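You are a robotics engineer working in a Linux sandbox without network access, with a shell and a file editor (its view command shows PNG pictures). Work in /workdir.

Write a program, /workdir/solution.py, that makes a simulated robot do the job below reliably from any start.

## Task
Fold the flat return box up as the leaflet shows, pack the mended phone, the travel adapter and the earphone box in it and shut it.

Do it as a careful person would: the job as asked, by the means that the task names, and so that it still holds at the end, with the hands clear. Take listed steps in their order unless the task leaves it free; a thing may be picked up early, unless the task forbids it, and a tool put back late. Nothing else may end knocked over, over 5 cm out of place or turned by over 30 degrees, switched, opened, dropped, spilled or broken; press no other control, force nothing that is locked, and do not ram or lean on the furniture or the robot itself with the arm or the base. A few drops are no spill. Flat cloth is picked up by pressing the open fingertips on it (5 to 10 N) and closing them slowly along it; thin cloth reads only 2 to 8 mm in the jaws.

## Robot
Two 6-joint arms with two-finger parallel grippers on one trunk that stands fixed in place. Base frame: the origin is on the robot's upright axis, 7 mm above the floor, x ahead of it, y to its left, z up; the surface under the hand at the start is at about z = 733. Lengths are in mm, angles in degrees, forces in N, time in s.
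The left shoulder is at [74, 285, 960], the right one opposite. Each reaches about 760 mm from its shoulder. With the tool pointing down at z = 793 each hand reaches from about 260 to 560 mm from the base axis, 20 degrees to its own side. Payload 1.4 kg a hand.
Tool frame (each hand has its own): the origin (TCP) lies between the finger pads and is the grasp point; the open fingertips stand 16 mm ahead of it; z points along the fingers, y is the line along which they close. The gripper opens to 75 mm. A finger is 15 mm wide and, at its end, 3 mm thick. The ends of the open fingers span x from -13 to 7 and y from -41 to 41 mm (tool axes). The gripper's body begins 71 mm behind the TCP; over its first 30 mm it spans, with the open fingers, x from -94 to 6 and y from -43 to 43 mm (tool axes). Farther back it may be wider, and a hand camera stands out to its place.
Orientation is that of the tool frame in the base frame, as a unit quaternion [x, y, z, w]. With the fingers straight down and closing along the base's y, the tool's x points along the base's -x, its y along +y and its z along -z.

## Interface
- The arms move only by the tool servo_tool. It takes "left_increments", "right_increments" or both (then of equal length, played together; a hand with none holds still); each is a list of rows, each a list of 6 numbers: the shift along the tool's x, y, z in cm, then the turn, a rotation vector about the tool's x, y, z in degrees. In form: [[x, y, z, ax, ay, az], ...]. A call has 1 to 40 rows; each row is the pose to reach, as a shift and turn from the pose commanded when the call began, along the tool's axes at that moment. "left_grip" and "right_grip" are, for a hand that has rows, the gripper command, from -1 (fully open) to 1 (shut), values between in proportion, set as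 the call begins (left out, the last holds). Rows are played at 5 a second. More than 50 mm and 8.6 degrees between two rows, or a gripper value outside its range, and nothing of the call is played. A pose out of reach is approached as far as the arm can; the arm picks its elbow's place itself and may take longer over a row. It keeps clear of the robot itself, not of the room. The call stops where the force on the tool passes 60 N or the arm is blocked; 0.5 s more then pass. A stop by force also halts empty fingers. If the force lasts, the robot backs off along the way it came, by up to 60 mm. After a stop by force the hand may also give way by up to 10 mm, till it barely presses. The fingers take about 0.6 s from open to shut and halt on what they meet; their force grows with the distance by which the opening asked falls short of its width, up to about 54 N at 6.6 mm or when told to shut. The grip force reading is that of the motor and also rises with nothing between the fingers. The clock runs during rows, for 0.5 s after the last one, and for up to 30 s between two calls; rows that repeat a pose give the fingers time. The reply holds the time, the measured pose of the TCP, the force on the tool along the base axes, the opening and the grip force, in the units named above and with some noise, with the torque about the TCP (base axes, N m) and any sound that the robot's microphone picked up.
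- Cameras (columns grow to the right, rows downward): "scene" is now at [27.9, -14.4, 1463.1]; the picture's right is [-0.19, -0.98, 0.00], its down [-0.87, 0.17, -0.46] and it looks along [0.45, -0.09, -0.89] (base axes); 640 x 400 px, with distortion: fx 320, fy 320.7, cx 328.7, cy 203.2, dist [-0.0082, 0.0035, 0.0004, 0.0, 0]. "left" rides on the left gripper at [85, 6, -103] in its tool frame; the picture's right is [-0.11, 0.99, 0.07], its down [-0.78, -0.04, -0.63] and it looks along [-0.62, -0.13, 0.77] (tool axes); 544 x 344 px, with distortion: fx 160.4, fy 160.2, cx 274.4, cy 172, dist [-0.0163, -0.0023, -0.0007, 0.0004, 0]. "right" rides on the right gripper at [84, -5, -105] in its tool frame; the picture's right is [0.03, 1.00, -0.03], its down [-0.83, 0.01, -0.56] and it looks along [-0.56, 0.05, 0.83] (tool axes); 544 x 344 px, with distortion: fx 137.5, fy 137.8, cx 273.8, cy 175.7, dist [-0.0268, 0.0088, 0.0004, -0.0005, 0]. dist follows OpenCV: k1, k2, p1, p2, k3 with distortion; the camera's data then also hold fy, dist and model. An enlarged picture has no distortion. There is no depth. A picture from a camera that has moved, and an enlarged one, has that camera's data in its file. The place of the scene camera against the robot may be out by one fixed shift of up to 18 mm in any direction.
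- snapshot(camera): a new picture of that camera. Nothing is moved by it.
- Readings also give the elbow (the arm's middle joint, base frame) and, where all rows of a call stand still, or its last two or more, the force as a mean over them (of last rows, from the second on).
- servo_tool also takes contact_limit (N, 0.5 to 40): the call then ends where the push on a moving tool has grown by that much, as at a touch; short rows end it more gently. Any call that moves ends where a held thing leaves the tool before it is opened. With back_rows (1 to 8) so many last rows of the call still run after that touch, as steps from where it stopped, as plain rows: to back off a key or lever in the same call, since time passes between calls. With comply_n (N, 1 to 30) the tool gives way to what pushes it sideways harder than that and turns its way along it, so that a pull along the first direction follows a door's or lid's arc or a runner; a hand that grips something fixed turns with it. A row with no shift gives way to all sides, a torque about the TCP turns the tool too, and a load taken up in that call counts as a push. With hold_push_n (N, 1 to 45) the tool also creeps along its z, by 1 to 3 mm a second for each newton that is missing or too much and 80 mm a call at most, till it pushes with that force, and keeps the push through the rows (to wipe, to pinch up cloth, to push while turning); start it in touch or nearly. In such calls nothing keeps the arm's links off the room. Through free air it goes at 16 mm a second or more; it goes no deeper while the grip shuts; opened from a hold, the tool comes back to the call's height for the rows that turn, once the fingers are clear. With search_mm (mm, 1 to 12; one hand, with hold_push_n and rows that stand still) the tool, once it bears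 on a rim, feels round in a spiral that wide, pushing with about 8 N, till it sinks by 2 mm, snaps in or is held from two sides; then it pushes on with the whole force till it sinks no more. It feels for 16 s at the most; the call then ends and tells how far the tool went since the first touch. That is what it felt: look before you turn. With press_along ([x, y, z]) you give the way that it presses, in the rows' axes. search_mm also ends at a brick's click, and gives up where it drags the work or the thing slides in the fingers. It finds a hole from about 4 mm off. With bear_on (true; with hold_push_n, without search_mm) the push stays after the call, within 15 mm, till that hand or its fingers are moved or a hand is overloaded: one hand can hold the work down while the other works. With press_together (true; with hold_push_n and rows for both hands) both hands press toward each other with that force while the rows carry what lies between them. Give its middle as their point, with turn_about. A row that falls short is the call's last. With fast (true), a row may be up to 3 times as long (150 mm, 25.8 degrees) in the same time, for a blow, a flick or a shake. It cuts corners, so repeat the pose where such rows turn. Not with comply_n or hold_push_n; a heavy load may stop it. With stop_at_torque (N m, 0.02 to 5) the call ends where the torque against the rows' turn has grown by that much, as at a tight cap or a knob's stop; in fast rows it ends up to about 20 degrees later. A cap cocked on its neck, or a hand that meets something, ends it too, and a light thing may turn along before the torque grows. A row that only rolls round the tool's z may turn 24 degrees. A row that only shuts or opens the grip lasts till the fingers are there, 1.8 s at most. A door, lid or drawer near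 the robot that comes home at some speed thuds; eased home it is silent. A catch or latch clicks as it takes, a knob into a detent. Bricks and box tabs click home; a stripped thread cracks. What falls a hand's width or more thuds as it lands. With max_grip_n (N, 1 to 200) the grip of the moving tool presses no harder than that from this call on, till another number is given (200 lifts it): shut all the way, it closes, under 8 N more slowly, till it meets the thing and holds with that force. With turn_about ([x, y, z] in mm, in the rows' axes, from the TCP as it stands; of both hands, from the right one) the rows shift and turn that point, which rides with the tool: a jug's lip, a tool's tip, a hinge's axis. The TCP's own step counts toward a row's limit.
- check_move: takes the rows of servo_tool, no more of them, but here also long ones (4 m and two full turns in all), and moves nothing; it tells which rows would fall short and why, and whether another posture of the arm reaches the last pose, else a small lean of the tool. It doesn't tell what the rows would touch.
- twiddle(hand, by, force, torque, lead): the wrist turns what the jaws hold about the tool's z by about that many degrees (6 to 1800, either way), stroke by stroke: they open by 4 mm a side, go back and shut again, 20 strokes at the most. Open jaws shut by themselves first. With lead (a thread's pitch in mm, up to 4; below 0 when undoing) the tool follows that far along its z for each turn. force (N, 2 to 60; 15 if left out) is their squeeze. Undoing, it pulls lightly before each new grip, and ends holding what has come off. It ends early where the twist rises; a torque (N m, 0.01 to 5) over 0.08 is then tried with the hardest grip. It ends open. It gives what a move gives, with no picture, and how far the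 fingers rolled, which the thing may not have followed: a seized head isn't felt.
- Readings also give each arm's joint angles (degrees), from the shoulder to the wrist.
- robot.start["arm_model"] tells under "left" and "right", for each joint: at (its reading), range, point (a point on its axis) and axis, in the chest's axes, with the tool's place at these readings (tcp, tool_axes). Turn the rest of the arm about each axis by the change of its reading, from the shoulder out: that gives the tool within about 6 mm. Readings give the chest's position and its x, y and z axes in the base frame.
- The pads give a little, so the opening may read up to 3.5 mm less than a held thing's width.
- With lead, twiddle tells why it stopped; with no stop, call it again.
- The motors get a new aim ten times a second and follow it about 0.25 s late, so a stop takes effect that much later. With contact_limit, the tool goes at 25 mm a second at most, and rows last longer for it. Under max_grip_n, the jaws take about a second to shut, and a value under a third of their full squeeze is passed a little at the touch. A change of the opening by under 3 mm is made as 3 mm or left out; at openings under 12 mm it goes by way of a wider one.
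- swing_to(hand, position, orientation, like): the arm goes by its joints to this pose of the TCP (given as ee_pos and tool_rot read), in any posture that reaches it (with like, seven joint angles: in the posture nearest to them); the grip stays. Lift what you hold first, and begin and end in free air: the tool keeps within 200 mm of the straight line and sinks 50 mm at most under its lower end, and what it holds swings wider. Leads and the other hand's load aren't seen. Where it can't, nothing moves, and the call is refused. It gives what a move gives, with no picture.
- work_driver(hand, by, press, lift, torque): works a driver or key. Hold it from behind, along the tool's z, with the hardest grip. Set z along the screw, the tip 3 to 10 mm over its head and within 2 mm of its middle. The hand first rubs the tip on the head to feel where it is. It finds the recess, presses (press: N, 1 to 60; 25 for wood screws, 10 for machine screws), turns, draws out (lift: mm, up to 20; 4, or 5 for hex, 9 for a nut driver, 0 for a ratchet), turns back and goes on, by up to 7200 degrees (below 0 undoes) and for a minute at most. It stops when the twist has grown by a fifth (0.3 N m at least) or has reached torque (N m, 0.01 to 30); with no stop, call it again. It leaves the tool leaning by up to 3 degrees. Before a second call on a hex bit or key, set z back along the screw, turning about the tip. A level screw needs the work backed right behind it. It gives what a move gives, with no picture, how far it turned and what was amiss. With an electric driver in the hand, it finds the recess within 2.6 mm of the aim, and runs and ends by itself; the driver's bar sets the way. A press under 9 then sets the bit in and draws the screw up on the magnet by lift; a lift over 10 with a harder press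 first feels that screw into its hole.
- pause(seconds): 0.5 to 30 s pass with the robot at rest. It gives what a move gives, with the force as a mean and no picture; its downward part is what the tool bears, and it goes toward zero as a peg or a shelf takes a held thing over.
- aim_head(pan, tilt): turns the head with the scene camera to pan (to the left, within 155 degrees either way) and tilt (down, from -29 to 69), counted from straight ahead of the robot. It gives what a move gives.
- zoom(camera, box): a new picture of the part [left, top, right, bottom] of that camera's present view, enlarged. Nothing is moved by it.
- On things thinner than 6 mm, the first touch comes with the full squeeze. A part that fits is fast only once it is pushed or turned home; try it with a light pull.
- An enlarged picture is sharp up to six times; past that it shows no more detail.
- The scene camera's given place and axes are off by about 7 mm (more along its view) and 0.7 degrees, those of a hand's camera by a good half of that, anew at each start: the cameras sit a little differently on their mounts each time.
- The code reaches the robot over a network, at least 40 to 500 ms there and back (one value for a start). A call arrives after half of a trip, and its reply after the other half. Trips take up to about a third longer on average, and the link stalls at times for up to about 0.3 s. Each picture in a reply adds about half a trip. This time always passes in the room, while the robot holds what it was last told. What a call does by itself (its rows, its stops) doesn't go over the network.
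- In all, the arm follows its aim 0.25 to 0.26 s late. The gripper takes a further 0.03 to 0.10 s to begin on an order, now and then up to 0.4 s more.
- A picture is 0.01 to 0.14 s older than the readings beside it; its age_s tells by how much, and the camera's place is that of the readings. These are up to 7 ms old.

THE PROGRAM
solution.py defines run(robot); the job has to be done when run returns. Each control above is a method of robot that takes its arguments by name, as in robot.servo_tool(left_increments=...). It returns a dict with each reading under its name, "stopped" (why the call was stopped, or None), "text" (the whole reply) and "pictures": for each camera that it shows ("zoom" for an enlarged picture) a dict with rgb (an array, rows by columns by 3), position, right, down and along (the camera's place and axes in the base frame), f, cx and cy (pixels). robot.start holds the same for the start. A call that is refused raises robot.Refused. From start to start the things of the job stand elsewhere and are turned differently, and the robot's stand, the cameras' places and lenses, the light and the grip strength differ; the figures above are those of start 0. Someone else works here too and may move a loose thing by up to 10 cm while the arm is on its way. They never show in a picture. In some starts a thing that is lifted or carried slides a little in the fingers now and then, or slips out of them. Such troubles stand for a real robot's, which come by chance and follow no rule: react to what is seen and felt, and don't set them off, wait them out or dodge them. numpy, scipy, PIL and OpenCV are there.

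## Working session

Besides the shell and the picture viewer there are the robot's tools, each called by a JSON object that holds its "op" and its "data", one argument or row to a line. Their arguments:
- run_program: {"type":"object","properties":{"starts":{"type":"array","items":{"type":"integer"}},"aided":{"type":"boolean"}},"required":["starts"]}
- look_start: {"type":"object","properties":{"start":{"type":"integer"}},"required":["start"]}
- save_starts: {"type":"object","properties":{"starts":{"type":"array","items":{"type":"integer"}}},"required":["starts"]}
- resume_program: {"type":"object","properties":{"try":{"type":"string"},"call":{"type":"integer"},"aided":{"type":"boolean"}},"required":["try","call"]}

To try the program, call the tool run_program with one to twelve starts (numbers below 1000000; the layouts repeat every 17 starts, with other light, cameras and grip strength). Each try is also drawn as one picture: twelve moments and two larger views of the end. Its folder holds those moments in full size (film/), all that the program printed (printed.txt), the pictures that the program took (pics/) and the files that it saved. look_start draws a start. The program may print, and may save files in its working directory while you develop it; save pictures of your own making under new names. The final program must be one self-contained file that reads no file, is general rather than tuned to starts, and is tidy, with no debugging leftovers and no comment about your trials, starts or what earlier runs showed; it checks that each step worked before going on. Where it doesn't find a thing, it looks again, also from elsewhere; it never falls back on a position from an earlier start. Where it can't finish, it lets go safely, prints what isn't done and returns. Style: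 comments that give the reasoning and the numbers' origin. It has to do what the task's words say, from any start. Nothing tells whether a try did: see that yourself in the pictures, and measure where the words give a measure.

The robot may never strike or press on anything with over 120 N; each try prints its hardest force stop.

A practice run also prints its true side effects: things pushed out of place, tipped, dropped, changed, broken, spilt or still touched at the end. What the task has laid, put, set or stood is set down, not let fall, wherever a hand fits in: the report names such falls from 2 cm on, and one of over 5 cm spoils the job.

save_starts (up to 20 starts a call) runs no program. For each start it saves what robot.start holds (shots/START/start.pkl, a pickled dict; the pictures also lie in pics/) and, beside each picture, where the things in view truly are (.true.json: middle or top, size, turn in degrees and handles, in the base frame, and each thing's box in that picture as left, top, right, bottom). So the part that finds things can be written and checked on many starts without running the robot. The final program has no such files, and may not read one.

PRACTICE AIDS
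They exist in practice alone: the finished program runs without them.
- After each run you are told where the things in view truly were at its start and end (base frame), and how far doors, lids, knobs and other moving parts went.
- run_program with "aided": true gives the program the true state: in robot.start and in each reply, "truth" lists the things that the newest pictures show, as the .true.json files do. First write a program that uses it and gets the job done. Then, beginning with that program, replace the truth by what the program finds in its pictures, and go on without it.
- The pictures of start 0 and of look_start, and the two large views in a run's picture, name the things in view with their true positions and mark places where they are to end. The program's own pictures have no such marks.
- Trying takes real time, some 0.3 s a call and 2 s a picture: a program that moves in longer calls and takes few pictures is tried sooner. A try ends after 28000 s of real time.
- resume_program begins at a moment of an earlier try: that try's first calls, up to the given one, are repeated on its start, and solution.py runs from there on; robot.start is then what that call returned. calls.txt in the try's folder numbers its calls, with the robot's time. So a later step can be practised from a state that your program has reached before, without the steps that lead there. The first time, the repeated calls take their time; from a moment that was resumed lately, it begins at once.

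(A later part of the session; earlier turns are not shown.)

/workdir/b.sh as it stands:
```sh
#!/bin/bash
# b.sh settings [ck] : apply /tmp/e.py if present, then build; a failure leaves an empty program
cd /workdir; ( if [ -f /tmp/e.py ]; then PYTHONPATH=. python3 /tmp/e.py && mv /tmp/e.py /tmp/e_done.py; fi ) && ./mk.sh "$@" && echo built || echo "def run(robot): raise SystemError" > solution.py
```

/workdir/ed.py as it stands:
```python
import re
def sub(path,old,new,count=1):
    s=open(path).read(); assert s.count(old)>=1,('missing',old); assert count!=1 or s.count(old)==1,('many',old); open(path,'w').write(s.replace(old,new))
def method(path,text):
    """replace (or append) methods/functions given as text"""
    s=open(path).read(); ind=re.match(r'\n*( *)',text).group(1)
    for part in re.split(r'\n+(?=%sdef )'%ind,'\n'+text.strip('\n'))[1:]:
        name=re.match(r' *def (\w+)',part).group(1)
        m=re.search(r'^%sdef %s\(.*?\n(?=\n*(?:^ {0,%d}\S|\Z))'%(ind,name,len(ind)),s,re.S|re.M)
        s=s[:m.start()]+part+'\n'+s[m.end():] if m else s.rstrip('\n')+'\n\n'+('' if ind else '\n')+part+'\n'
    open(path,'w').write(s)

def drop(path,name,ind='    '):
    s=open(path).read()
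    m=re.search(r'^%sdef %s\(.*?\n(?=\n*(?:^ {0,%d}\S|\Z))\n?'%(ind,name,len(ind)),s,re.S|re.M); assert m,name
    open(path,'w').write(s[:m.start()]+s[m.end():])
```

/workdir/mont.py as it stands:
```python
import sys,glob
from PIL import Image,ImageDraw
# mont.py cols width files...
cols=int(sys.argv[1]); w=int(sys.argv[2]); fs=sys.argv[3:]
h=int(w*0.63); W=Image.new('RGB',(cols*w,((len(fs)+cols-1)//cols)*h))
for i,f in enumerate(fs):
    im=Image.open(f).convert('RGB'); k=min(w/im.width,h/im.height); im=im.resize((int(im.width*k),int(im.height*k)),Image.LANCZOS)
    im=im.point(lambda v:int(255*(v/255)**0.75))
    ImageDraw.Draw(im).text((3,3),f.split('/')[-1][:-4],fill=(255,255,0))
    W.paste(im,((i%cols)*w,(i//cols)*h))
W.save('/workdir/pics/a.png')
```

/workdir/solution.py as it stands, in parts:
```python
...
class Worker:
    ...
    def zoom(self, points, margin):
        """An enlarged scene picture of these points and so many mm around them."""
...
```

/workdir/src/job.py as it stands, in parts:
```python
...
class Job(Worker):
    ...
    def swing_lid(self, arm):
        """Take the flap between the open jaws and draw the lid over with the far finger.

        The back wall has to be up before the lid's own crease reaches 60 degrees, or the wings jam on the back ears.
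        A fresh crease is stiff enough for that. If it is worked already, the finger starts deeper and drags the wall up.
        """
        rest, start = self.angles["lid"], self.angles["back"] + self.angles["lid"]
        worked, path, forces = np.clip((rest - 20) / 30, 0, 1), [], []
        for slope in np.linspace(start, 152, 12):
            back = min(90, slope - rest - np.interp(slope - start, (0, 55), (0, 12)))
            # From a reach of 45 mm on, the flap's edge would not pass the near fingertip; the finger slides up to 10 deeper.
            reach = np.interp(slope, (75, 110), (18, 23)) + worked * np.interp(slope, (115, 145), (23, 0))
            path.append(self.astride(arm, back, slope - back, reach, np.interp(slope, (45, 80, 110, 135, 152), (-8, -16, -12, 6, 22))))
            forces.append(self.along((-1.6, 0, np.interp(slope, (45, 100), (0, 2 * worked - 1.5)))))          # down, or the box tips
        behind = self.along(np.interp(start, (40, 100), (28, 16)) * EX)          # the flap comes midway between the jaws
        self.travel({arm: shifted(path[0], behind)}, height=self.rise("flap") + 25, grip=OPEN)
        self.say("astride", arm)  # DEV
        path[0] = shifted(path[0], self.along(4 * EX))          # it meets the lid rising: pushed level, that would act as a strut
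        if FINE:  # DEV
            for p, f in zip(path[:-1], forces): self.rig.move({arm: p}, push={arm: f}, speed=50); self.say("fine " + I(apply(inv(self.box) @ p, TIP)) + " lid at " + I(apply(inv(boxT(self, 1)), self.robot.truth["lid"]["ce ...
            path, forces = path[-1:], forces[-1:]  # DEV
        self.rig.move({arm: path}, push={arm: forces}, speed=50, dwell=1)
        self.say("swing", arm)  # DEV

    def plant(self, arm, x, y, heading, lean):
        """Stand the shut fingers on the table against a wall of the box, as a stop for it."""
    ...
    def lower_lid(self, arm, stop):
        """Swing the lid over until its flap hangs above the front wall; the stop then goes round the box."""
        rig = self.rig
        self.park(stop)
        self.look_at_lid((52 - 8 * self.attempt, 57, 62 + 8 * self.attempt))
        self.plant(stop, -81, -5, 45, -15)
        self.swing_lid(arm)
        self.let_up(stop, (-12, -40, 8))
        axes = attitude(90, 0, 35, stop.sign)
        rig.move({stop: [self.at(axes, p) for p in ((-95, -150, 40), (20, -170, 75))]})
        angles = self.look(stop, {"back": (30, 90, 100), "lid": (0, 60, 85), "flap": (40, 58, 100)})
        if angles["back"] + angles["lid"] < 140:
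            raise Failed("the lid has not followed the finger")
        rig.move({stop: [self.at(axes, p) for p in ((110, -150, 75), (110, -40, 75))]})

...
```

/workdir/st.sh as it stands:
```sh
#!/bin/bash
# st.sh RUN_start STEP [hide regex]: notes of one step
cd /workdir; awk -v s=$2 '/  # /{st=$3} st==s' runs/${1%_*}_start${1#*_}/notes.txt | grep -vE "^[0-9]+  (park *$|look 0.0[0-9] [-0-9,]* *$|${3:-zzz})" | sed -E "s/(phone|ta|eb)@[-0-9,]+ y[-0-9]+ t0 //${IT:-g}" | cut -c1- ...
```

```bash
cd /workdir && ./st.sh 138_96 16 | cut -c1-120 | grep -v " look\| in " | head -50; cat src/kin.py src/model.py src/table.py
```

```text
446  # 16 shut 417,-4,-1
454  stop r -85,-5,-3 F -1,0,13 
455  astride l 197,16,107 F 0,0,1 w75 
456  swing l -55,18,122 F -1,1,3 w75 lid=58 flap=48 
460 LOOK! 0.01 1,0,0 back 92/42 lid 60/60 flap 40/47
468  stop r 77,24,1 F 3,-1,14 back=90 lbe=90 rbe=90 BOX -5,0,-1 
471  bend -47,17,105 near 21,23 p 0,0,-2 l -50,21,100 F 2,-1,1 w56 lid=64 flap=52 
476  bend -43,17,100 near 15,28 p 1,0,0 l -45,18,97 F 0,-1,1 w56 back=88 flap=63 
481  bend -35,18,96 near 7,15 p 1,1,0 l -34,16,98 F -1,1,0 w56 lid=67 flap=67 
484  bend -51,17,105 near 21,26 p 0,0,-2 l -50,21,101 F 2,0,0 w56 lid=65 flap=58 
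489  bend -43,18,99 near 14,27 p 0,0,0 l -46,19,95 F 1,1,1 w56 flap=65 
493  bend -36,18,94 near 6,25 p 2,0,-1 l -37,19,93 F -1,0,2 w56 flap=78 
497  bend -31,17,91 near 1,26 p 2,0,-1 l -32,17,90 F -4,2,1 w56 flap=90 
500 LOOK! 0.02 1,0,0 back 89/88 lid 67/66 flap 122/96
500  bend -28,17,90 near -3,25 p 3,0,-1 l -29,17,89 F -4,1,1 w56 flap=96 
504 LOOK! 0.02 1,0,0 back 89/88 lid 67/67 flap 119/101
504  bend -25,18,88 near -6,26 p 3,0,-1 l -26,18,87 F -5,1,2 w56 lid=67 flap=101 
512 LOOK! 0.02 2,0,-1 back 90/88 lid 76/77 flap 117/102
513  home l -37,18,58 F 0,-1,1 w56 lid=86 flap=92 
514  home l -38,20,56 F 0,0,1 w67 lid=89 flap=90 BOX -9,2,2 
515  home p 0,-1,-7 l -40,20,52 F 0,-1,3 w75 lid=95 flap=85 BOX -15,2,2 
516  pressed l -40,20,52 F 0,0,3 w75 BOX -15,2,2 
517  free l -40,49,110 F 0,0,-2 w75 BOX -15,2,2 
519  park BOX -15,2,2 
522 DONE
525  end 
import re
from collections import namedtuple
from contextlib import suppress
from itertools import product

import numpy as np
import cv2
from scipy.optimize import differential_evolution
from scipy.spatial.transform import Rotation


def unit(v):
    v = np.asarray(v, float)
    return v / np.linalg.norm(v)


def rotv(v):
    """Rotation matrix of a rotation vector in radians."""
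    return cv2.Rodrigues(np.asarray(v, float).reshape(3, 1))[0]


def rot(axis, deg):
    return rotv(unit(axis) * np.radians(deg))


def rotvec_of(m):
    return Rotation.from_matrix(m).as_rotvec()


def pose(r=np.eye(3), p=(0, 0, 0)):
    t = np.eye(4)
    t[:3, :3] = r
    t[:3, 3] = p
    return t


def inv(t):
    return pose(t[:3, :3].T, -t[:3, :3].T @ t[:3, 3])


def apply(t, pts):
    """Points moved by a pose; a stack of poses gives a stack of point sets."""
    shift = t[:3, 3] if t.ndim == 2 else t[:, None, :3, 3]
    return np.asarray(pts, float) @ np.swapaxes(t[..., :3, :3], -1, -2) + shift


def turn_about(axis, point, deg):
    """The turn about a line, for one angle or an array of them (Rodrigues' formula)."""
    g = np.zeros((4, 4))
    g[:3, :3] = np.cross(np.eye(3), unit(axis))
    g[:3, 3] = -g[:3, :3] @ np.asarray(point, float)
    a = np.radians(deg)
    return np.eye(4) + np.multiply.outer(np.sin(a), g) + np.multiply.outer(1 - np.cos(a), g @ g)


def blend(a, b, s):
    return pose(a[:3, :3] @ rotv(s * rotvec_of(a[:3, :3].T @ b[:3, :3])), a[:3, 3] * (1 - s) + b[:3, 3] * s)


def gap(a, b):
    """Distance (mm) and angle (degrees) between two poses."""
    c = (np.trace(a[:3, :3].T @ b[:3, :3]) - 1) / 2
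    return np.linalg.norm(a[:3, 3] - b[:3, 3]), np.degrees(np.arccos(np.clip(c, -1, 1)))


EX, EY, EZ = np.eye(3)
REAL = [0, 1, 3, 4, 5, 6]      # the third of the seven joint readings is a dummy


class Kinematics:
    """One arm as robot.start["arm_model"] describes it, in the base frame."""

    def __init__(self, model, chest):
        self.at = np.array(model["at"])[REAL]
        self.range = np.array(model["range"])[REAL]
        self.point = np.array(model["point"])[REAL] + chest
        self.axis = np.array([unit(model["axis"][i]) for i in REAL])
        axes = Rotation.from_matrix(np.array(model["tool_axes"]).T).as_matrix()
        self.tool = pose(axes, np.array(model["tcp"]) + chest)

    def chain(self, q):
        """Tool pose, and each joint's point and axis, at joint angles q."""
        t, points, axes = np.eye(4), [], []
        for p, a, d in zip(self.point, self.axis, np.radians(q - self.at)):
            points.append(t[:3, :3] @ p + t[:3, 3])
            axes.append(t[:3, :3] @ a)
            r = rotv(a * d)
            t = t @ pose(r, p - r @ p)
        return t @ self.tool, np.array(points), np.array(axes)

    def forward(self, q):
        return self.chain(q)[0]

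    def jacobian(self, q):
        t, points, axes = self.chain(q)
        return t, np.vstack([np.cross(axes, t[:3, 3] - points).T, axes.T])

    def inverse(self, target, q):
        """Joint angles near q that give the pose (ranges are not applied), or None."""
        q = np.array(q, float)
        w = np.array([1, 1, 1, 200, 200, 200.0])
        for _ in range(20):
            t, j = self.jacobian(q)
            e = np.r_[target[:3, 3] - t[:3, 3], cv2.Rodrigues(target[:3, :3] @ t[:3, :3].T)[0].ravel()] * w
            if np.abs(e).max() < 0.02:
                return q
            j = j * w[:, None]
            step = np.degrees(np.linalg.solve(j.T @ j + 4.0 * np.eye(6), j.T @ e))
            q += step * min(1.0, 20.0 / np.abs(step).max())
        return None

    def margin(self, q):
        """Degrees left to the nearest joint stop."""
        return -90.0 if q is None else float(np.minimum(q - self.range[:, 0], self.range[:, 1] - q).min())


def shifted(t, by):
    return pose(t[:3, :3], t[:3, 3] + by)


def flat_pose(x, y, z, yaw):
    """A level pose, or a stack of them."""
    t = turn_about((0, 0, 1), (0, 0, 0), yaw)
    t[..., 0, 3], t[..., 1, 3], t[..., 2, 3] = x, y, z
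    return t


def yaw_of(t):
    return np.degrees(np.arctan2(t[1, 0], t[0, 0]))


# ---------------------------------------------------------------- the box
# Box frame: origin on the table under the middle of the floor panel, x toward the lid, y to the left, z up.
# The die-cut (mm) was measured in enlarged pictures of the flat blank.
CARD = 3.0
HALF_X, HALF_Y, WALL = 71.5, 91.5, 49.2


def _both_halves(points):
    return points + [(x, -y) for x, y in points[::-1]]


def _panels():
    """name: (parent, a point of the crease, the axis of the fold, the flat outline counter-clockwise)."""
    p = {"floor": (None, None, None, _both_halves([(71.5, 91.5), (-71.5, 91.5)])),
         "front": ("floor", (-71.5, 0), EY, _both_halves([(-71.5, 92.8), (-120.7, 92.8)])),
         "top": ("front", (-120.7, 0), EY, _both_halves([(-120.7, 88.6), (-127.4, 88.6)])),
         "inner": ("top", (-127.4, 0), EY, _both_halves([(-127.4, 88.6), (-174.3, 85.6), (-174.3, 67.5), (-177.3, 65.5),
                                                         (-177.3, 35), (-174.3, 33)])),
         "back": ("floor", (71.5, 0), -EY, _both_halves([(121, 91.5), (71.5, 91.5)])),
         "lid": ("back", (121, 0), -EY, _both_halves([(253.5, 87.2), (121, 87.2)])),
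         "flap": ("lid", (253.5, 0), -EY, _both_halves([(293.5, 72), (253.5, 82)]))}
    for s, side in ((1, "left"), (-1, "right")):
        def half(points):
            return [(x, s * y) for x, y in points][::s]
        p[side + " side"] = ("floor", (0, s * 91.5), s * EX, half([(68.5, 91.5), (68.5, 140.6), (-68.5, 140.6), (-68.5, 91.5)]))
        p[side + " front ear"] = (side + " side", (-68.3, 0), EY,
                                  half([(-68.3, 94.7), (-68.3, 138.5), (-108.3, 138.5), (-128, 128.3), (-128, 94.7)]))
        p[side + " back ear"] = (side + " side", (68.3, 0), -EY,
                                 half([(125.3, 94.8), (125.3, 128.4), (105.7, 138.5), (68.3, 138.5), (68.3, 94.8)]))
        p[side + " wing"] = ("lid", (0, s * 87.2), s * EX,
                             half([(247.3, 87.2), (232.5, 127.7), (172.4, 127.7), (156.6, 120), (143.7, 111.5), (135, 103.5),
                                   (129, 94.5), (127.5, 87.2)]))
    return p


PANELS = _panels()
FOLDS = [n for n in PANELS if n != "floor"]
# Folds that hang on one another.
LID_GROUPS = [("back", "lid", "flap"), ("left wing", "right wing")]
TRAY_GROUPS = [(s + " side", s + " front ear", s + " back ear") for s in ("left", "right")] + [("front", "top", "inner")]
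SLOTS = [[(-67, y0), (-67, y1), (-62.3, y1), (-62.3, y0)] for y0, y1 in ((32, 68.6), (-68.6, -32))]


def panel_poses(angles):
    """Each panel's motion from its place in the flat blank, in the box frame.

    "rock" folds the back crease the other way round: the tray tips up and the back wall stays where it is.
    """
    out = {}
    for name, (parent, point, axis, _) in PANELS.items():
        if parent is None:
            out[name] = turn_about(EY, (HALF_X, 0, CARD / 2), angles.get("rock", 0.0))
        else:
            fold = turn_about(axis, (*point, CARD / 2), angles.get(name, 0.0))
            out[name] = fold if name == "back" else out[parent] @ fold
    return out


def _cut_edges(spacing=4.0):
    """Points along the cut edges of each panel, with their outward normals."""
    out = {}
    outlines = {n: np.array(v[3], np.float32) for n, v in PANELS.items()}
    for name, outline in outlines.items():
        rows = []
        for k, loop in enumerate([outline] + ([np.array(s) for s in SLOTS] if name == "floor" else [])):
            for a, b in zip(loop, np.roll(loop, -1, 0)):
                length = np.linalg.norm(b - a)
                normal = np.array([b[1] - a[1], a[0] - b[0]]) / length
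                count = int((length - 3) / spacing)
                for i in range(count):
                    p = a + (b - a) * (0.5 + (i - (count - 1) / 2) * spacing / length)
                    probe = tuple(float(v) for v in p + 0.8 * normal)
                    if k or all(cv2.pointPolygonTest(o, probe, False) < 0 for o in outlines.values()):
                        rows.append([*p, CARD / 2, *normal, 0])
        out[name] = np.array(rows).reshape(-1, 6)
    return out


CUT_EDGES = _cut_edges()
CORNERS = {name: np.array([(*p, z) for p in panel[3] for z in (0, CARD)]) for name, panel in PANELS.items()}

# Sizes (mm) are those in the pictures and vary by some percent; the adapter's is that of its body.
# share: the part of its outline that shows its colour. squeeze: N, least for the light carton.
Item = namedtuple("Item", "name size colour share squeeze pins match")
PHONE = Item("phone", (111, 46, 17), "blue", 0.25, 22, 0, 1.5)
ADAPTER = Item("travel adapter", (49, 36, 22), "white", 0.6, 22, 17, 1.8)
EARPHONES = Item("earphone box", (64, 44, 20), "orange", 0.6, 10, 0, 1.5)


# ---------------------------------------------------------------- the table
class Table:
    """Where the table bears the box and where other things stand, from a picture with the arms out of the way."""

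    def __init__(self, sight, box):
        self.z = z = box[2, 3]
        bare = cv2.morphologyEx(np.uint8(sight.from_above(cv2.erode(sight.table, disc(1)), z) > 0.5), cv2.MORPH_OPEN, disc(2))
        # The floor may have the table's colour, but the table's dark rim parts them. The blank may cut
        # the top in two, so all parts that reach its middle count, and the hull closes the gaps.
        parts = cv2.connectedComponents(bare, connectivity=4)[1]
        top = np.isin(parts, parts[(bare > 0) & (np.abs(PLAN[..., 0] - 500) < 120) & (np.abs(PLAN[..., 1]) < 430)])
        self.top = cv2.fillConvexPoly(np.zeros_like(bare), cv2.convexHull(cv2.findNonZero(np.uint8(top))), 1)
        self.brown = cv2.dilate(np.uint8((sight.from_above(sight.card, z) > 0.3) & self.beside(sight, box, {})), disc(2))
        self.note_things(sight, box, {})

    def beside(self, sight, box, angles):
        return sight.from_above(cv2.dilate(sight.box_mask(box, angles), disc(3)), self.z) < 0.5

    def note_things(self, sight, box, angles):
        self.taken = (cv2.erode(self.top, disc(3)) > 0) & (sight.from_above(sight.table, self.z) < 0.3) & self.beside(sight, box, angles)
        # Card that shows beside the model is the box's own.
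        self.taken &= (sight.from_above(sight.card, self.z) < 0.3) | (self.brown > 0)

    def lookalikes(self, view):
        """Where, in an enlarged picture, other things have the card's colour, as the leaflet's drawings have."""
        rows, columns = np.array([0, 0, 200, 200]), np.array([0, 300, 0, 300])
        warp = cv2.getPerspectiveTransform(np.float32([columns, rows]).T, np.float32(view.project(PLAN[rows, columns] + self.z * EZ)))
        return cv2.warpPerspective(self.brown, warp, view.rgb.shape[1::-1])

    def clash(self, yaw):
        """For each place of the box: how much the blank, with 35 mm round it for the fingers, covers other things."""
        depth = np.max([depth_in(yaw, *part) for part in ((-128, 125, 141), (-177, 268, 88), (135, 245, 128), (-30, 35, 168))], 0)
        return summed(self.taken, np.clip(1 + depth / 35, 0, 2) ** 3)

    def station(self, x, borne, yaw=0):
        """The clear place nearest to x ahead, with the point so far beyond the box's middle (borne) over the table."""
        off_top = summed(1 - self.top, depth_in(0, borne - 3, borne + 3, 70) > 0)
        ahead = PLAN[..., 0] - x          # too near is worse than too far: the hands would meet the shoulder plate
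        cost = self.clash(yaw) + 100 * off_top + (ahead / np.where(ahead > 0, 2, 0.5)) ** 2 + ((PLAN[..., 1] + 5) / 8) ** 2
        return flat_pose(*PLAN[np.unravel_index(cost.argmin(), cost.shape)][:2], self.z, yaw)

    def room(self, point):
        """How far a point is from other things and from the table's rim."""
        return np.linalg.norm(PLAN[self.taken | (self.top == 0)][:, :2] - point[:2], axis=1).min()

    def between_ends(self, points):
        """Whether points keep 35 mm from the table's ends, where a wall may stand."""
        return all(self.top[np.linalg.norm(PLAN[..., :2] - (np.clip(x, 400, 650), y), axis=-1) < 35].all() for x, y, _ in points)
```

```bash
cd /workdir && cat src/eyes.py
```

```text
# ---------------------------------------------------------------- cameras
class View:
    """A picture with its lens and the pose of its camera (x right, y down, z along)."""

    def __init__(self, picture):
        self.rgb = np.asarray(picture["rgb"], np.float32)
        self.f = np.array([picture["f"], picture.get("fy", picture["f"])], float)
        self.centre = np.array([picture["cx"], picture["cy"]], float)
        self.dist = np.array(picture.get("dist", np.zeros(5)), float)
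        axes = np.array([picture["right"], picture["down"], picture["along"]], float).T
        self.given = pose(Rotation.from_matrix(axes).as_matrix(), picture["position"])
        self.pose = self.given
        self.size = np.array(self.rgb.shape[1::-1])

    def project(self, points, camera=None):
        """Pixels of points; those behind the camera or far outside its view come out far off the picture."""
        c = apply(inv(self.pose if camera is None else camera), points)
        z = np.maximum(c[..., 2], 1e-3)
        x, y = c[..., 0] / z, c[..., 1] / z
        k1, k2, p1, p2 = self.dist[:4]
        r2 = np.minimum(x * x + y * y, 6.0)
        k = 1 + k1 * r2 + k2 * r2 * r2
        near = r2 < 6.0
        return np.stack([x * k + near * (2 * p1 * x * y + p2 * (r2 + 2 * x * x)),
                         y * k + near * (2 * p2 * x * y + p1 * (r2 + 2 * y * y))], -1) * self.f + self.centre

    def rays(self, pixels):
        matrix = np.array([[self.f[0], 0, self.centre[0]], [0, self.f[1], self.centre[1]], [0, 0, 1]])
        xy = cv2.undistortPoints(np.asarray(pixels, float).reshape(-1, 1, 2), matrix, self.dist).reshape(-1, 2)
        return np.c_[xy, np.ones(len(xy))] @ self.pose[:3, :3].T

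    def on_plane(self, pixels, z):
        d = self.rays(pixels)
        return self.pose[:3, 3] + d * ((z - self.pose[2, 3]) / d[:, 2:])

    def inside(self, pixels, border=2):
        return ((pixels > border) & (pixels < self.size - 1 - border)).all(-1)


def sample(image, pixels):
    p = np.clip(pixels, -10, 3000).astype(np.float32)
    return cv2.remap(image, p[..., 0], p[..., 1], cv2.INTER_LINEAR, borderMode=cv2.BORDER_REPLICATE)


def twist(v):
    """A small motion from three shifts (mm) and three turns (degrees)."""
    return pose(rotv(np.radians(v[3:6])), v[:3])


def tone_of(rgb):
    """Warmth (log red/blue), greenness and log brightness: a colour cast or the light only shifts these."""
    r, g, b = np.moveaxis(np.log(cv2.GaussianBlur(rgb, (0, 0), 0.8) + 8), -1, 0)
    return np.stack([r - b, g - (r + b) / 2, (r + g + b) / 3], -1)


def ramp(x, low, high):
    return np.clip((x - low) / (high - low), 0, 1)


def disc(radius):
    return cv2.getStructuringElement(cv2.MORPH_ELLIPSE, (2 * int(radius) + 1,) * 2)


def silhouette(shape, solids):
    """Mask of convex solids, each given by the pixels of its corners."""
    mask = np.zeros(shape, np.uint8)
    for corners in solids:
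        cv2.fillConvexPoly(mask, cv2.convexHull(np.int32(np.clip(corners, -1500, 2000) * 16)), 1, shift=4)
    return mask


def masked_sum(image, mask):
    return cv2.mean(image, mask)[0] * cv2.countNonZero(mask)


def search(score, guess, bounds, rounds=45):
    """Maximise a score of many parameter sets at once; where it is indifferent, stay near the guess."""
    guess, bounds = np.array(guess, float), np.array(bounds, float)
    span = bounds[:, 1] - bounds[:, 0]

    def cost(p):
        return 60 * (((p.T - guess) / span) ** 2).sum(1) - score(p)
    start = np.clip(guess, bounds[:, 0] + 0.01, bounds[:, 1] - 0.01)
    best = differential_evolution(cost, bounds, x0=start, popsize=10, maxiter=rounds, tol=0, mutation=(0.4, 0.9), recombination=0.8,
                                  seed=0, polish=False, vectorized=True, updating="deferred")
    return best.x, -best.fun


def grid(xs, ys):
    return np.stack([*np.meshgrid(xs, ys, indexing="ij"), np.zeros((len(xs), len(ys)))], -1)


CELL = 4.0
PLAN = grid(np.arange(120, 940, CELL), np.arange(-600, 601, CELL))       # the table as seen from above
AROUND = grid(*[np.arange(-340, 341, CELL)] * 2)


def depth_in(yaw, x0, x1, half_width):
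    """How deep each cell around the origin lies within a turned rectangle (below 0: outside)."""
    x, y, _ = np.moveaxis(AROUND @ rot(EZ, yaw), -1, 0)
    return np.minimum(np.minimum(x - x0, x1 - x), half_width - np.abs(y))


def around(place, radius):
    return np.linalg.norm(PLAN[..., :2] - place[:2, 3], axis=-1) < radius


def summed(image, kernel):
    return cv2.filter2D(np.float32(image), -1, np.float32(kernel), borderType=cv2.BORDER_CONSTANT)


def palette(view, z):
    """The table's tone in this camera, and how much warmer and redder the card is: the bluest parts ahead are table."""
    pixels = view.project(grid(np.arange(340, 720, CELL), np.arange(-450, 450, CELL)) + z * EZ)
    tones = sample(tone_of(view.rgb), pixels)[view.inside(pixels)]
    table = np.median(tones[tones[:, 0] < np.percentile(tones[:, 0], 50)], 0)
    warmth, green, _ = (tones - table).T
    card = (warmth > 0.42) & (warmth < 1.1)
    return table, np.median(np.r_[0.6, warmth[card]]), np.median(np.r_[0.23, (warmth / 2 - green)[card]])


def box_solids(view, box, angles):
    return [view.project(apply(box @ t, CORNERS[name])) for name, t in panel_poses(angles).items()]


class Sight:
    """A picture sorted by colour against the blue-grey table, which fills much of every picture."""

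    def __init__(self, view, table, card, red, lookalikes=0, from_hand=False):
        self.view = view
        tone = tone_of(view.rgb)
        near = (np.abs(tone - table) < (0.11, 0.06, 0.4)).all(-1)
        warmth, green, light = np.moveaxis(np.float32(tone - (np.median(tone[near], 0) if near.mean() > 0.05 else table)), -1, 0)
        self.tone = np.dstack([warmth, green, light])
        # Grey things (arms, floor, adapter) are about 0.22 warmer than the table, the card about 0.6.
        self.table = ramp(np.abs(warmth), 0.16, 0.09) * ramp(np.abs(green), 0.1, 0.05) * ramp(light, -0.6, -0.4) * ramp(light, 0.3, 0.18)
        hue = green / np.maximum(warmth, 0.1)         # red -0.3, orange -0.1 to 0.2, yellow 0.35
        self.card = ramp(warmth / card, 0.5, 0.7) * ramp(warmth / card, 2.1, 1.8) * (1 - lookalikes)
        # Half the card's warmth is right for its blurred rim, but a beige floor has up to 0.7 of it too.
        self.card *= cv2.dilate(ramp(warmth / card, 0.73, 0.85), disc(2))
        # Orange has 0.2 more red against green than card. Glare halves that, but makes it lighter than any card.
        glare = ramp(light - np.percentile(np.r_[0, light[self.card > 0.9]], 90), 0.1, 0.25)
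        orange = ramp(warmth / 2 - green - red + 0.07 * glare, 0.07, 0.14) * ramp(np.abs(hue - 0.03), 0.27, 0.2)
        self.colour = {"blue": ramp(warmth, -0.09, -0.18),
                       "orange": orange,
                       "white": ramp(light, -0.1, 0.12) * (1 - self.table) * (1 - self.card) * ramp(np.abs(warmth - 0.25), 0.25, 0.15)}
        # What is neither card nor table may hide the card, so it hardly counts against it.
        # But from a hand only dark fingers hide it: what is light there is floor, wall or leaflet.
        behind = 0.3 * from_hand * ramp(light, -0.4, -0.2) * (1 - self.card)
        self.evidence = np.float32(1.05 * self.card - 0.95 * np.maximum(self.table, behind) - 0.05)
        # The open flutes make a cut edge a dark line.
        lines = cv2.morphologyEx(light, cv2.MORPH_BLACKHAT, disc(5))
        self.flutes = cv2.GaussianBlur(np.float32(ramp(lines, 0.05, 0.45) * cv2.dilate(self.card, disc(3))), (0, 0), 1.5)

    def from_above(self, image, z):
        pixels = self.view.project(PLAN + z * EZ)
        return sample(np.float32(image), pixels) * self.view.inside(pixels)

    def unexplained(self, box, angles, edged):
        """The dark lines, less those of panels that are known to lie flat on the table: a raised edge may line up with them."""
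        known = np.zeros_like(self.flutes)
        for name, t in panel_poses(angles).items():
            if name not in edged and np.allclose(t, np.eye(4)):
                for point in self.view.project(apply(box, CUT_EDGES[name][:, :3])):
                    cv2.circle(known, np.int32(np.clip(point, -99, 3000)).tolist(), 4, 0.7, -1)
        return self.flutes * (1 - known)

    def box_score(self, boxes, angles, edged, flutes):
        """For a stack of poses and angles: card covered less table covered, plus cut edges that lie on dark lines."""
        view, poses = self.view, panel_poses(angles)
        total = np.array([masked_sum(self.evidence, silhouette(self.card.shape, c)) for c in zip(*box_solids(view, boxes, angles))])
        for name in [n for n in edged if len(CUT_EDGES.get(n, ()))]:
            t, edge = boxes @ poses[name], CUT_EDGES[name]
            points = apply(t, edge[:, :3])
            to_eye = view.pose[:3, 3] - points
            facing = (edge[:, 3:] @ np.swapaxes(t[:, :3, :3], 1, 2) * to_eye).sum(-1) / np.linalg.norm(to_eye, axis=-1)
            pixels = view.project(points)
            total += 30 * (sample(flutes, pixels) * view.inside(pixels) * ramp(facing, 0.2, 0.7)).sum(1)
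        return total

    def box_mask(self, box, angles):
        return silhouette(self.card.shape, box_solids(self.view, box, angles))

    def misfit(self, box, angles):
        """The share of the outline that has table just inside it or card just outside."""
        mask = self.box_mask(box, angles)
        inner = cv2.erode(mask, disc(3)) - cv2.erode(mask, disc(6))
        outer = cv2.dilate(mask, disc(6)) - cv2.dilate(mask, disc(3))
        wrong = masked_sum(self.table, inner) + masked_sum(self.card, outer)
        return (wrong + 20) / (wrong + masked_sum(self.card, inner) + 20)

    def find_item(self, item, z, where):
        """The best match (score up to 2, pose) for an item that lies at height z on the cells `where` of the plan."""
        length, width, height = item.size
        own = self.colour[item.colour]
        foreign = np.maximum((1 - self.table) * (1 - self.card) * (1 - self.colour["blue"]) * (1 - self.colour["orange"]), own)
        maps = [self.from_above(m, z + height / 2) for m in (1 - foreign, own)]
        if item.colour != "blue":          # the phone's white and red keys lie within its blue frame
            maps[1] *= 1 - cv2.morphologyEx(np.uint8(self.from_above(cv2.dilate(self.colour["blue"], disc(1)), z + height / 2) > 0.7),
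                                            cv2.MORPH_CLOSE, disc(int(26 / CELL)))
        matches = []
        for yaw in range(0, 180, 12):
            depth = depth_in(yaw, -length / 2, length / 2, width / 2)[60:-60, 60:-60]
            inside, ring = depth > 0, (depth < -14) & (depth > -28)
            # An item fills its rectangle, lies free all round (unlike the labels and cases of the
            # chargers' row) and shows its colour on a good part of it.
            score = summed(maps[0], ring / ring.sum() - inside / inside.sum()) + np.minimum(summed(maps[1], inside / inside.sum()) / item.share, 1)
            cell = np.unravel_index((score * where).argmax(), score.shape)
            matches.append((score[cell] * where[cell], *PLAN[cell][:2], yaw))
        match, x, y, yaw = max(matches)
        _, place = max((self.fit_block(item, np.float32(own + foreign - 1), (x, y, z, yaw + turn)) for turn in (0, 90)), key=lambda fit: fit[0])
        return match, max((place, place @ flat_pose(0, 0, 0, 180)), key=lambda way: self.pins_ahead(item, way))

    def fit_block(self, item, evidence, guess):
        """Score and pose of the block that covers most of the evidence and whose top's rim lies on edges of the picture."""
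        half = np.array(item.size) * (0.5, 0.5, 1)
        corners = np.array(list(product((-1, 1), (-1, 1), (0, 1)))) * half
        out = np.repeat([EX, -EX, EY, -EY], 9, 0)
        rim = (out + np.cross(EZ, out) * np.tile(np.linspace(-0.8, 0.8, 9), 4)[:, None] + EZ) * half
        x, y, z, yaw = guess
        area = cv2.countNonZero(silhouette(evidence.shape, [self.view.project(apply(flat_pose(*guess), corners))])) + 1

        def score(p):
            def pixels(points):
                return self.view.project(apply(flat_pose(p[0], p[1], z, p[2]), points * p[3][:, None, None]))
            covered = np.array([masked_sum(evidence, silhouette(evidence.shape, [solid])) for solid in pixels(corners)])
            step = sample(self.tone, pixels(rim + 1.5 * out)) - sample(self.tone, pixels(rim - 2.5 * out))
            return 2000 * (covered / area + ramp(np.linalg.norm(step, axis=-1), 0.04, 0.3).mean(1))
        p, best = search(score, (x, y, yaw, 1), [(x - 20, x + 20), (y - 20, y + 20), (yaw - 50, yaw + 50), (0.9, 1.1)], 35)
        return best, flat_pose(p[0], p[1], z, p[2])

    def pins_ahead(self, item, place):
        """The adapter's pins make stripes beyond its +x end. When its body hides them, the dark socket in the other end shows."""
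        def light(points):
            return sample(self.tone[..., 2], self.view.project(apply(place, points + item.size[2] / 2 * EZ)))
        end = item.size[0] / 2
        profile = np.median(light(grid(end + np.arange(7, 17), np.arange(-14, 14.5, 0.5))), 0)
        stripes = np.abs(2 * profile[6:-6] - profile[:-12] - profile[12:]).mean()
        socket = light(grid([-end], (-11, 0, 11)))[0] @ (0.5, -1, 0.5)
        return stripes + 0.2 * max(socket, 0) * (unit(apply(inv(place), self.view.pose[:3, 3]))[0] < -0.3)


def fit_box(sights, box, angles, ranges, shift, turn):
    """The box's place, and the folds named in ranges, that explain the pictures best; first the fit's score."""
    names = list(ranges)

    def state(p):
        return flat_pose(p[0], p[1], box[2, 3], p[2]), {**angles, **dict(zip(names, p[3:]))}
    guess = [box[0, 3], box[1, 3], yaw_of(box)]
    bounds = [(g - d, g + d) for g, d in zip(guess, (shift, shift, turn))] + list(ranges.values())
    flutes = {s: s.unexplained(box, angles, names) for s in sights}
    p, best = search(lambda p: sum(s.box_score(*state(p), names, flutes[s]) for s in sights), guess + [angles[n] for n in names], bounds)
    return (best, *state(p))


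BLANK_EDGES = np.vstack(list(CUT_EDGES.values()))


def blank_edges(view, camera, reach):
    """Where the flat blank's edges show within so many pixels of their predicted places."""
    points, normals = BLANK_EDGES[:, :3].copy(), BLANK_EDGES[:, 3:]
    # An edge turned away shows its upper rim; of one that faces the camera, the upper third still looks like card.
    points[:, 2] = np.where(((camera[:3, 3] - points) * normals).sum(1) > 0, 1.9, CARD)
    pixels = view.project(points, camera)
    along = view.project(points + np.cross(EZ, normals), camera) - pixels
    out = np.c_[along[:, 1], -along[:, 0]] / (np.linalg.norm(along, axis=1)[:, None] + 1e-9)
    out *= np.sign(((view.project(points + normals, camera) - pixels) * out).sum(1))[:, None]
    steps = np.arange(-reach - 3, reach + 3.01, 0.5)
    profile = sample(view.rgb, pixels[:, None] + steps[None, :, None] * out[:, None])
    warmth = profile[..., 0] - profile[..., 2]
    drop, steps = warmth[:, :-4] - warmth[:, 4:], steps[2:-2]
    rows, window = np.arange(len(points)), np.arange(-4, 5)
    peak = 4 + (drop * np.exp(-0.5 * (steps / reach) ** 2))[:, 4:-4].argmax(1)
    weights = np.clip(drop[rows[:, None], peak[:, None] + window] - 0.2 * drop[rows, peak][:, None], 0, None)
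    found = pixels + (steps[peak] + 0.5 * (weights @ window) / (weights.sum(1) + 1e-9))[:, None] * out
    # The card shows 0.55 to 0.95 of the table's blue; where a dark finger hides it, there is less blue outside.
    unhidden = profile[rows, peak + 7, 2] > 0.88 * profile[rows, peak - 3, 2]
    good = view.inside(found, 4) & view.inside(pixels) & (drop[rows, peak] > 12) & unhidden
    return points[good], found[good], out[good]


def aim_at_blank(view, camera):
    """Turn a roughly known camera (box frame) so that the flat blank's outline falls on the card's."""
    warmth = cv2.GaussianBlur(view.rgb[..., 0] - view.rgb[..., 2], (0, 0), 2.5)
    probes = np.stack([BLANK_EDGES[::2, :3] + side * BLANK_EDGES[::2, 3:] for side in (-8, 8)])

    def contrast(candidate):
        pixels = view.project(probes, candidate)
        within, without = sample(warmth, pixels)
        return ((within - without) * view.inside(pixels).all(0)).sum()
    return max((camera @ twist(np.array([0, 0, 0, a, b, roll])) for roll in range(-6, 7, 3)
                for a in np.arange(-14, 14.1, 1.4) for b in np.arange(-11.2, 11.3, 1.4)), key=contrast)


def locate_camera(view, camera):
    """The camera's pose in the frame of the flat blank, with its covariance; None if the edges don't match."""
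    for reach in (10, 8, 5, 3, 2, 2):
        points, found, out = blank_edges(view, camera, reach)
        if len(points) < 60:
            return None

        def residuals(motion):
            return ((view.project(points, camera @ twist(motion)) - found) * out).sum(1)
        for _ in range(3):
            r = residuals(np.zeros(6))
            j = np.stack([(residuals(0.01 * e) - r) / 0.01 for e in np.eye(6)], 1)
            weight = 1 / (1 + (4 * r / reach) ** 2)
            normal = j.T @ (j * weight[:, None])
            camera = camera @ twist(-np.linalg.solve(normal + 0.01 * reach ** 2 * np.eye(6), j.T @ (weight * r)))
    # An edge is found to about half a pixel.
    return (camera, 0.25 * np.linalg.inv(normal + 1e-6 * np.eye(6))) if np.median(np.abs(r)) < 0.5 else None
```

```bash
cd /workdir && cat pic.py; ls runs/138_start96/pics | head -20; ls runs/138_start96/film
```

```text
"""picture files by call number"""
import glob,re,sys
def pictures(run):
    calls=[l.split() for l in open(run+'/calls.txt') if re.match(r'\d+ ',l)]
    shots=[int(c[0]) for c in calls if c[3] in('zoom','snapshot')]
    files=sorted(glob.glob(run+'/pics/*.png'),key=lambda f:int(f.split('/')[-1].split('_')[0]))
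    return dict(zip(shots[::-1],files[::-1]))
def named(a):
    run,n=a.split(':'); return pictures('runs/%s_start%s'%tuple(run.split('_')))[int(n)]
if __name__=='__main__': print(*map(named,sys.argv[1:]))
500_zoom.json
500_zoom.png
501_scene.json
501_scene.png
503_left.json
503_left.png
504_zoom.json
504_zoom.png
513_right.json
513_right.png
514_zoom.json
514_zoom.png
525_left.json
525_left.png
526_zoom.json
526_zoom.png
530_left.json
530_left.png
531_zoom.json
531_zoom.png
00_0s.png
01_42s.png
02_91s.png
03_144s.png
04_209s.png
05_291s.png
06_411s.png
07_574s.png
08_797s.png
09_932s.png
10_1080s.png
11_1241s.png
```

```bash
cd /workdir && cat > /tmp/e.py <<'EOF'
from ed import *
p='src/job.py'
sub(p,'''        self.say("swing", arm)  # DEV
''','''        self.say("swing", arm)  # DEV
        if FINE: self.zoom(self.box[:3, 3] + (-60, 0, 100), 130); self.robot.snapshot(camera="left"); self.robot.snapshot(camera="right")  # DEV
''')
EOF
./b.sh "TRIES=1;FINE=1" runs/130_start96/ck_16_446.txt; sed -i 's/^        self.let_up(stop, (-12, -40, 8))/        self.let_up(stop, (-12, -40, 8)); self.say("stop off", stop); raise SystemError/' solution.py
```

```text
built
```

{"op": "resume_program", "data": {
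  "try": "runs/130_start96",
  "call": 446,
  "aided": true
}}

```text
start 96: the program ran to its end; ended at 1126 s after 25 calls; force stops 0; side effects: pb box lid is still touched; picture: runs/139_start96/film.png
truly, at the start (base frame, mm): flat return box middle [421.0, -94.0, 750.0], turned -89.0 degrees; mended phone middle [589.0, 217.0, 757.0], turned -1.0 degrees; flat return box inside top [423.0, -94.0, 752.0], turned -89.0 degrees; travel adapter middle [514.0, -287.0, 759.0], turned -6.0 degrees; earphone box middle [317.0, -340.0, 759.0], turned 3.0 degrees; flat return box left front ear middle [322.0, 20.0, 750.0], turned to -0.0 degrees (shut 90.0, open 0.0); flat return box inner wall middle [270.0, -97.0, 750.0], turned to -0.0 degrees (shut 90.0, open 0.0); flat return box wall top middle [297.0, -96.0, 750.0], turned to -0.0 degrees (shut 90.0, open 0.0); flat return box left side middle [419.0, 22.0, 750.0], turned to 0.0 degrees (shut 90.0, open 0.0); flat return box front wall middle [325.0, -96.0, 750.0], turned to -0.0 degrees (shut 90.0, open 0.0); flat return box right front ear middle [326.0, -212.0, 750.0], turned to -0.0 degrees (shut 90.0, open 0.0); flat return box right side middle [424.0, -210.0, 750.0], turned to 0.0 degrees (shut 90.0, open 0.0); flat return box left back ear middle [515.0, 24.0, 750.0], turned to 0.0 degrees (shut 90.0, open 0.0); flat return box back wall middle [518.0, -92.0, 750.0], turned to -0.0 degrees (shut 90.0, open 0.0); flat return box right back ear middle [519.0, -208.0, 750.0], turned to 0.0 degrees (shut 90.0, open 0.0); flat return box left lid wing middle [609.0, 15.0, 750.0], turned to 0.0 degrees (shut 90.0, open 0.0)
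truly, at the end (base frame, mm): flat return box middle [413.0, 3.0, 750.0], turned -89.0 degrees; mended phone middle [448.0, 10.0, 760.0], turned -89.0 degrees; travel adapter middle [392.0, 37.0, 762.0], turned 90.0 degrees; earphone box middle [392.0, -37.0, 762.0], turned 91.0 degrees; flat return box right front ear middle [346.0, -61.0, 775.0], turned to 89.6 degrees (shut 90.0, open 0.0); flat return box lid flap middle [349.0, 1.0, 857.0], turned to 48.3 degrees (shut 90.0, open 0.0); flat return box front wall middle [341.0, 1.0, 775.0], turned to 89.4 degrees (shut 90.0, open 0.0); flat return box inner wall middle [348.0, 1.0, 775.0], turned to 88.1 degrees (shut 90.0, open 0.0); flat return box wall top middle [344.0, 1.0, 799.0], turned to 91.1 degrees (shut 90.0, open 0.0); flat return box lid middle [426.0, 3.0, 831.0], turned to 60.6 degrees (shut 90.0, open 0.0); flat return box left lid wing middle [412.0, 88.0, 817.0], turned to 94.7 degrees (shut 90.0, open 0.0); flat return box right side middle [415.0, -89.0, 775.0], turned to 89.9 degrees (shut 90.0, open 0.0); flat return box right lid wing middle [416.0, -84.0, 817.0], turned to 92.2 degrees (shut 90.0, open 0.0); flat return box left side middle [411.0, 94.0, 775.0], turned to 90.0 degrees (shut 90.0, open 0.0); flat return box left back ear middle [480.0, 68.0, 775.0], turned to 90.0 degrees (shut 90.0, open 0.0); flat return box back wall middle [484.0, 4.0, 775.0], turned to 90.5 degrees (shut 90.0, open 0.0)
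truly, parts that move: flat return box left front ear turns from 90 (shut) to 0 (open) degrees: -0 at the start, -0 to -0 on the way, -0 at the end; flat return box inner wall turns from 90 (shut) to 0 (open) degrees: -0 at the start, -0 to 88.1 on the way, 88.1 at the end; flat return box wall top turns from 90 (shut) to 0 (open) degrees: -0 at the start, -0 to 91.1 on the way, 91.1 at the end; flat return box left side turns from 90 (shut) to 0 (open) degrees: 0 at the start, 0 to 90 on the way, 90 at the end; flat return box front wall turns from 90 (shut) to 0 (open) degrees: -0 at the start, -0 to 89.4 on the way, 89.4 at the end; flat return box right front ear turns from 90 (shut) to 0 (open) degrees: -0 at the start, -0 to 89.6 on the way, 89.6 at the end; flat return box right side turns from 90 (shut) to 0 (open) degrees: 0 at the start, 0 to 89.9 on the way, 89.9 at the end; flat return box left back ear turns from 90 (shut) to 0 (open) degrees: 0 at the start, 0 to 90 on the way, 90 at the end
```

```bash
cd /workdir && ./st.sh 139_96 16 | cut -c1-140; python3 mont.py 3 600 $(ls runs/139_start96/pics/*.png | tail -3)
```

```text
446  # 16 shut 417,-4,-1
446  park front=89.4 lid=0.2 rs=89.9 rbe=87.1 
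450  look 0.01 1,0,0 rock 0/0 back 37/42 lid 8/0 flap 55/58
454  stop r -85,-5,-2 F -2,0,14 
455  astride l 197,16,110 F 2,-2,1 w75 
456  fine 175,17,106 lid at 154,1,82 l 169,15,102 F 3,0,0 w75 back=44.3 
457  fine 150,17,124 lid at 141,0,94 l 145,17,119 F 3,-1,2 w75 back=53.2 flap=56.8 BOX -3,1,0 
458  fine 127,17,138 lid at 123,0,106 l 118,17,134 F 2,-1,2 w75 back=62.5 lid=2.1 flap=51.0 lbe=87.9 BOX -3,1,0 
459  fine 101,17,148 lid at 106,1,112 l 91,18,141 F 2,0,1 w75 back=70.6 lid=3.4 flap=49.6 BOX -3,1,0 
460  fine 74,17,154 lid at 88,1,116 l 63,19,144 F 3,-1,0 w75 back=79.2 lid=4.8 flap=50.6 lbe=88.9 BOX -3,1,0 
461  fine 45,17,156 lid at 71,0,118 l 34,20,145 F 2,-1,0 w75 back=87.2 lid=5.8 BOX -3,1,0 
462  fine 16,17,153 lid at 55,1,120 l 8,22,144 F 3,0,1 w75 back=88.5 lid=10.8 lbe=90.0 rock=2.0 BOX -3,1,1 phone@36,8,16 y-90 t2 ta@-20,35,1
463  fine -8,17,149 lid at 44,1,119 l -9,22,144 F 3,0,0 w75 back=87.5 lid=18.4 rock=3.0 BOX -3,1,1 phone@35,8,17 y-90 t3 
464  fine -24,17,146 lid at 33,1,116 l -23,21,141 F 0,1,1 w75 back=86.5 lid=27.7 rock=4.0 BOX -3,1,1 eb@-22,-39,16 y90 t4 
465  fine -39,17,139 lid at 22,0,106 l -38,21,134 F -1,1,1 w75 back=87.5 lid=40.1 rock=3.0 BOX -3,2,1 
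466  fine -50,17,131 lid at 18,0,90 l -51,19,127 F 0,1,0 w75 back=90.5 lid=52.5 rbe=90.0 rock=0.0 BOX -3,2,2 
467  swing l -56,17,122 F 0,1,3 w75 lid=58.4 flap=49.2 BOX -3,2,2 
471  stop off r -97,-47,5 F 0,1,-1 lid=60.6 flap=48.3 BOX -3,2,2 
471 EXC SystemError() run:1996 main:1991 persist:1639 shut:1443 lower_lid:1845
```

View /workdir/pics/a.png

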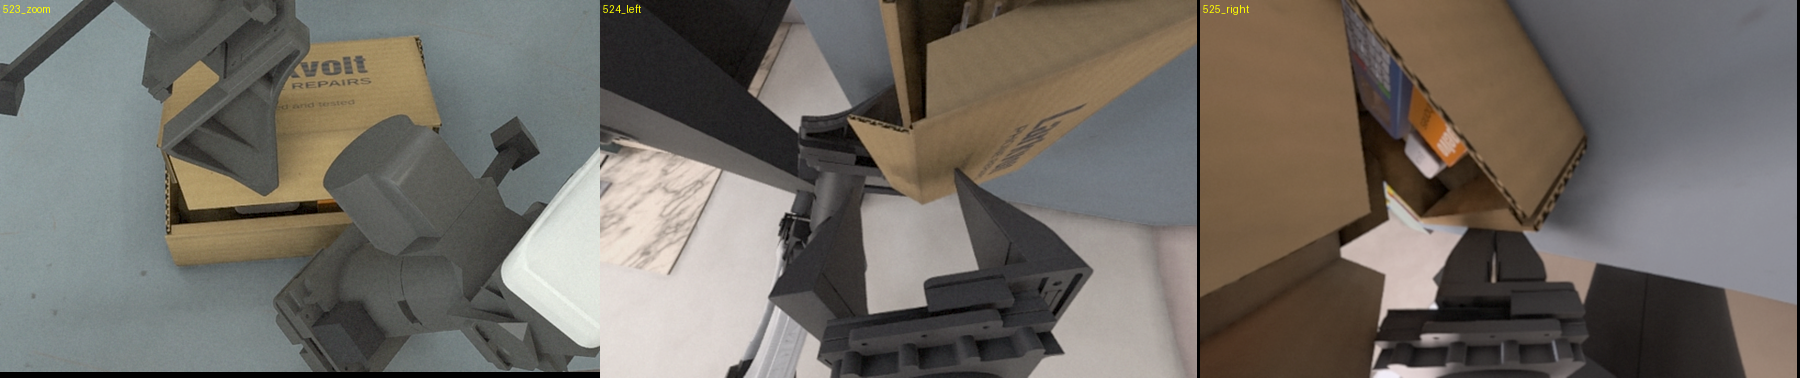

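```bash
cd /workdir && cat > /tmp/e.py <<'EOF'
from ed import *
p='src/job.py'
sub(p,'''        if FINE: self.zoom(self.box[:3, 3] + (-60, 0, 100), 130); self.robot.snapshot(camera="left"); self.robot.snapshot(camera="right")  # DEV
''','')
sub(p,"""# From a reach of 45 mm on, the flap's edge would not pass the near fingertip; the finger slides up to 10 deeper.
            reach = np.interp(slope, (75, 110), (18, 23)) + worked""",
"""# A slippery finger slides up to 10 mm deeper than it is told. The flap's edge has to clear first the gripper's body,
            # which limits the reach to 25 mm, and then the near fingertip (45 mm).
            reach = np.interp(slope, (45, 60, 85, 110), (17, 12, 14, 23)) + worked""")
EOF
./b.sh "TRIES=1" runs/130_start96/ck_16_446.txt
```

```text
built
```

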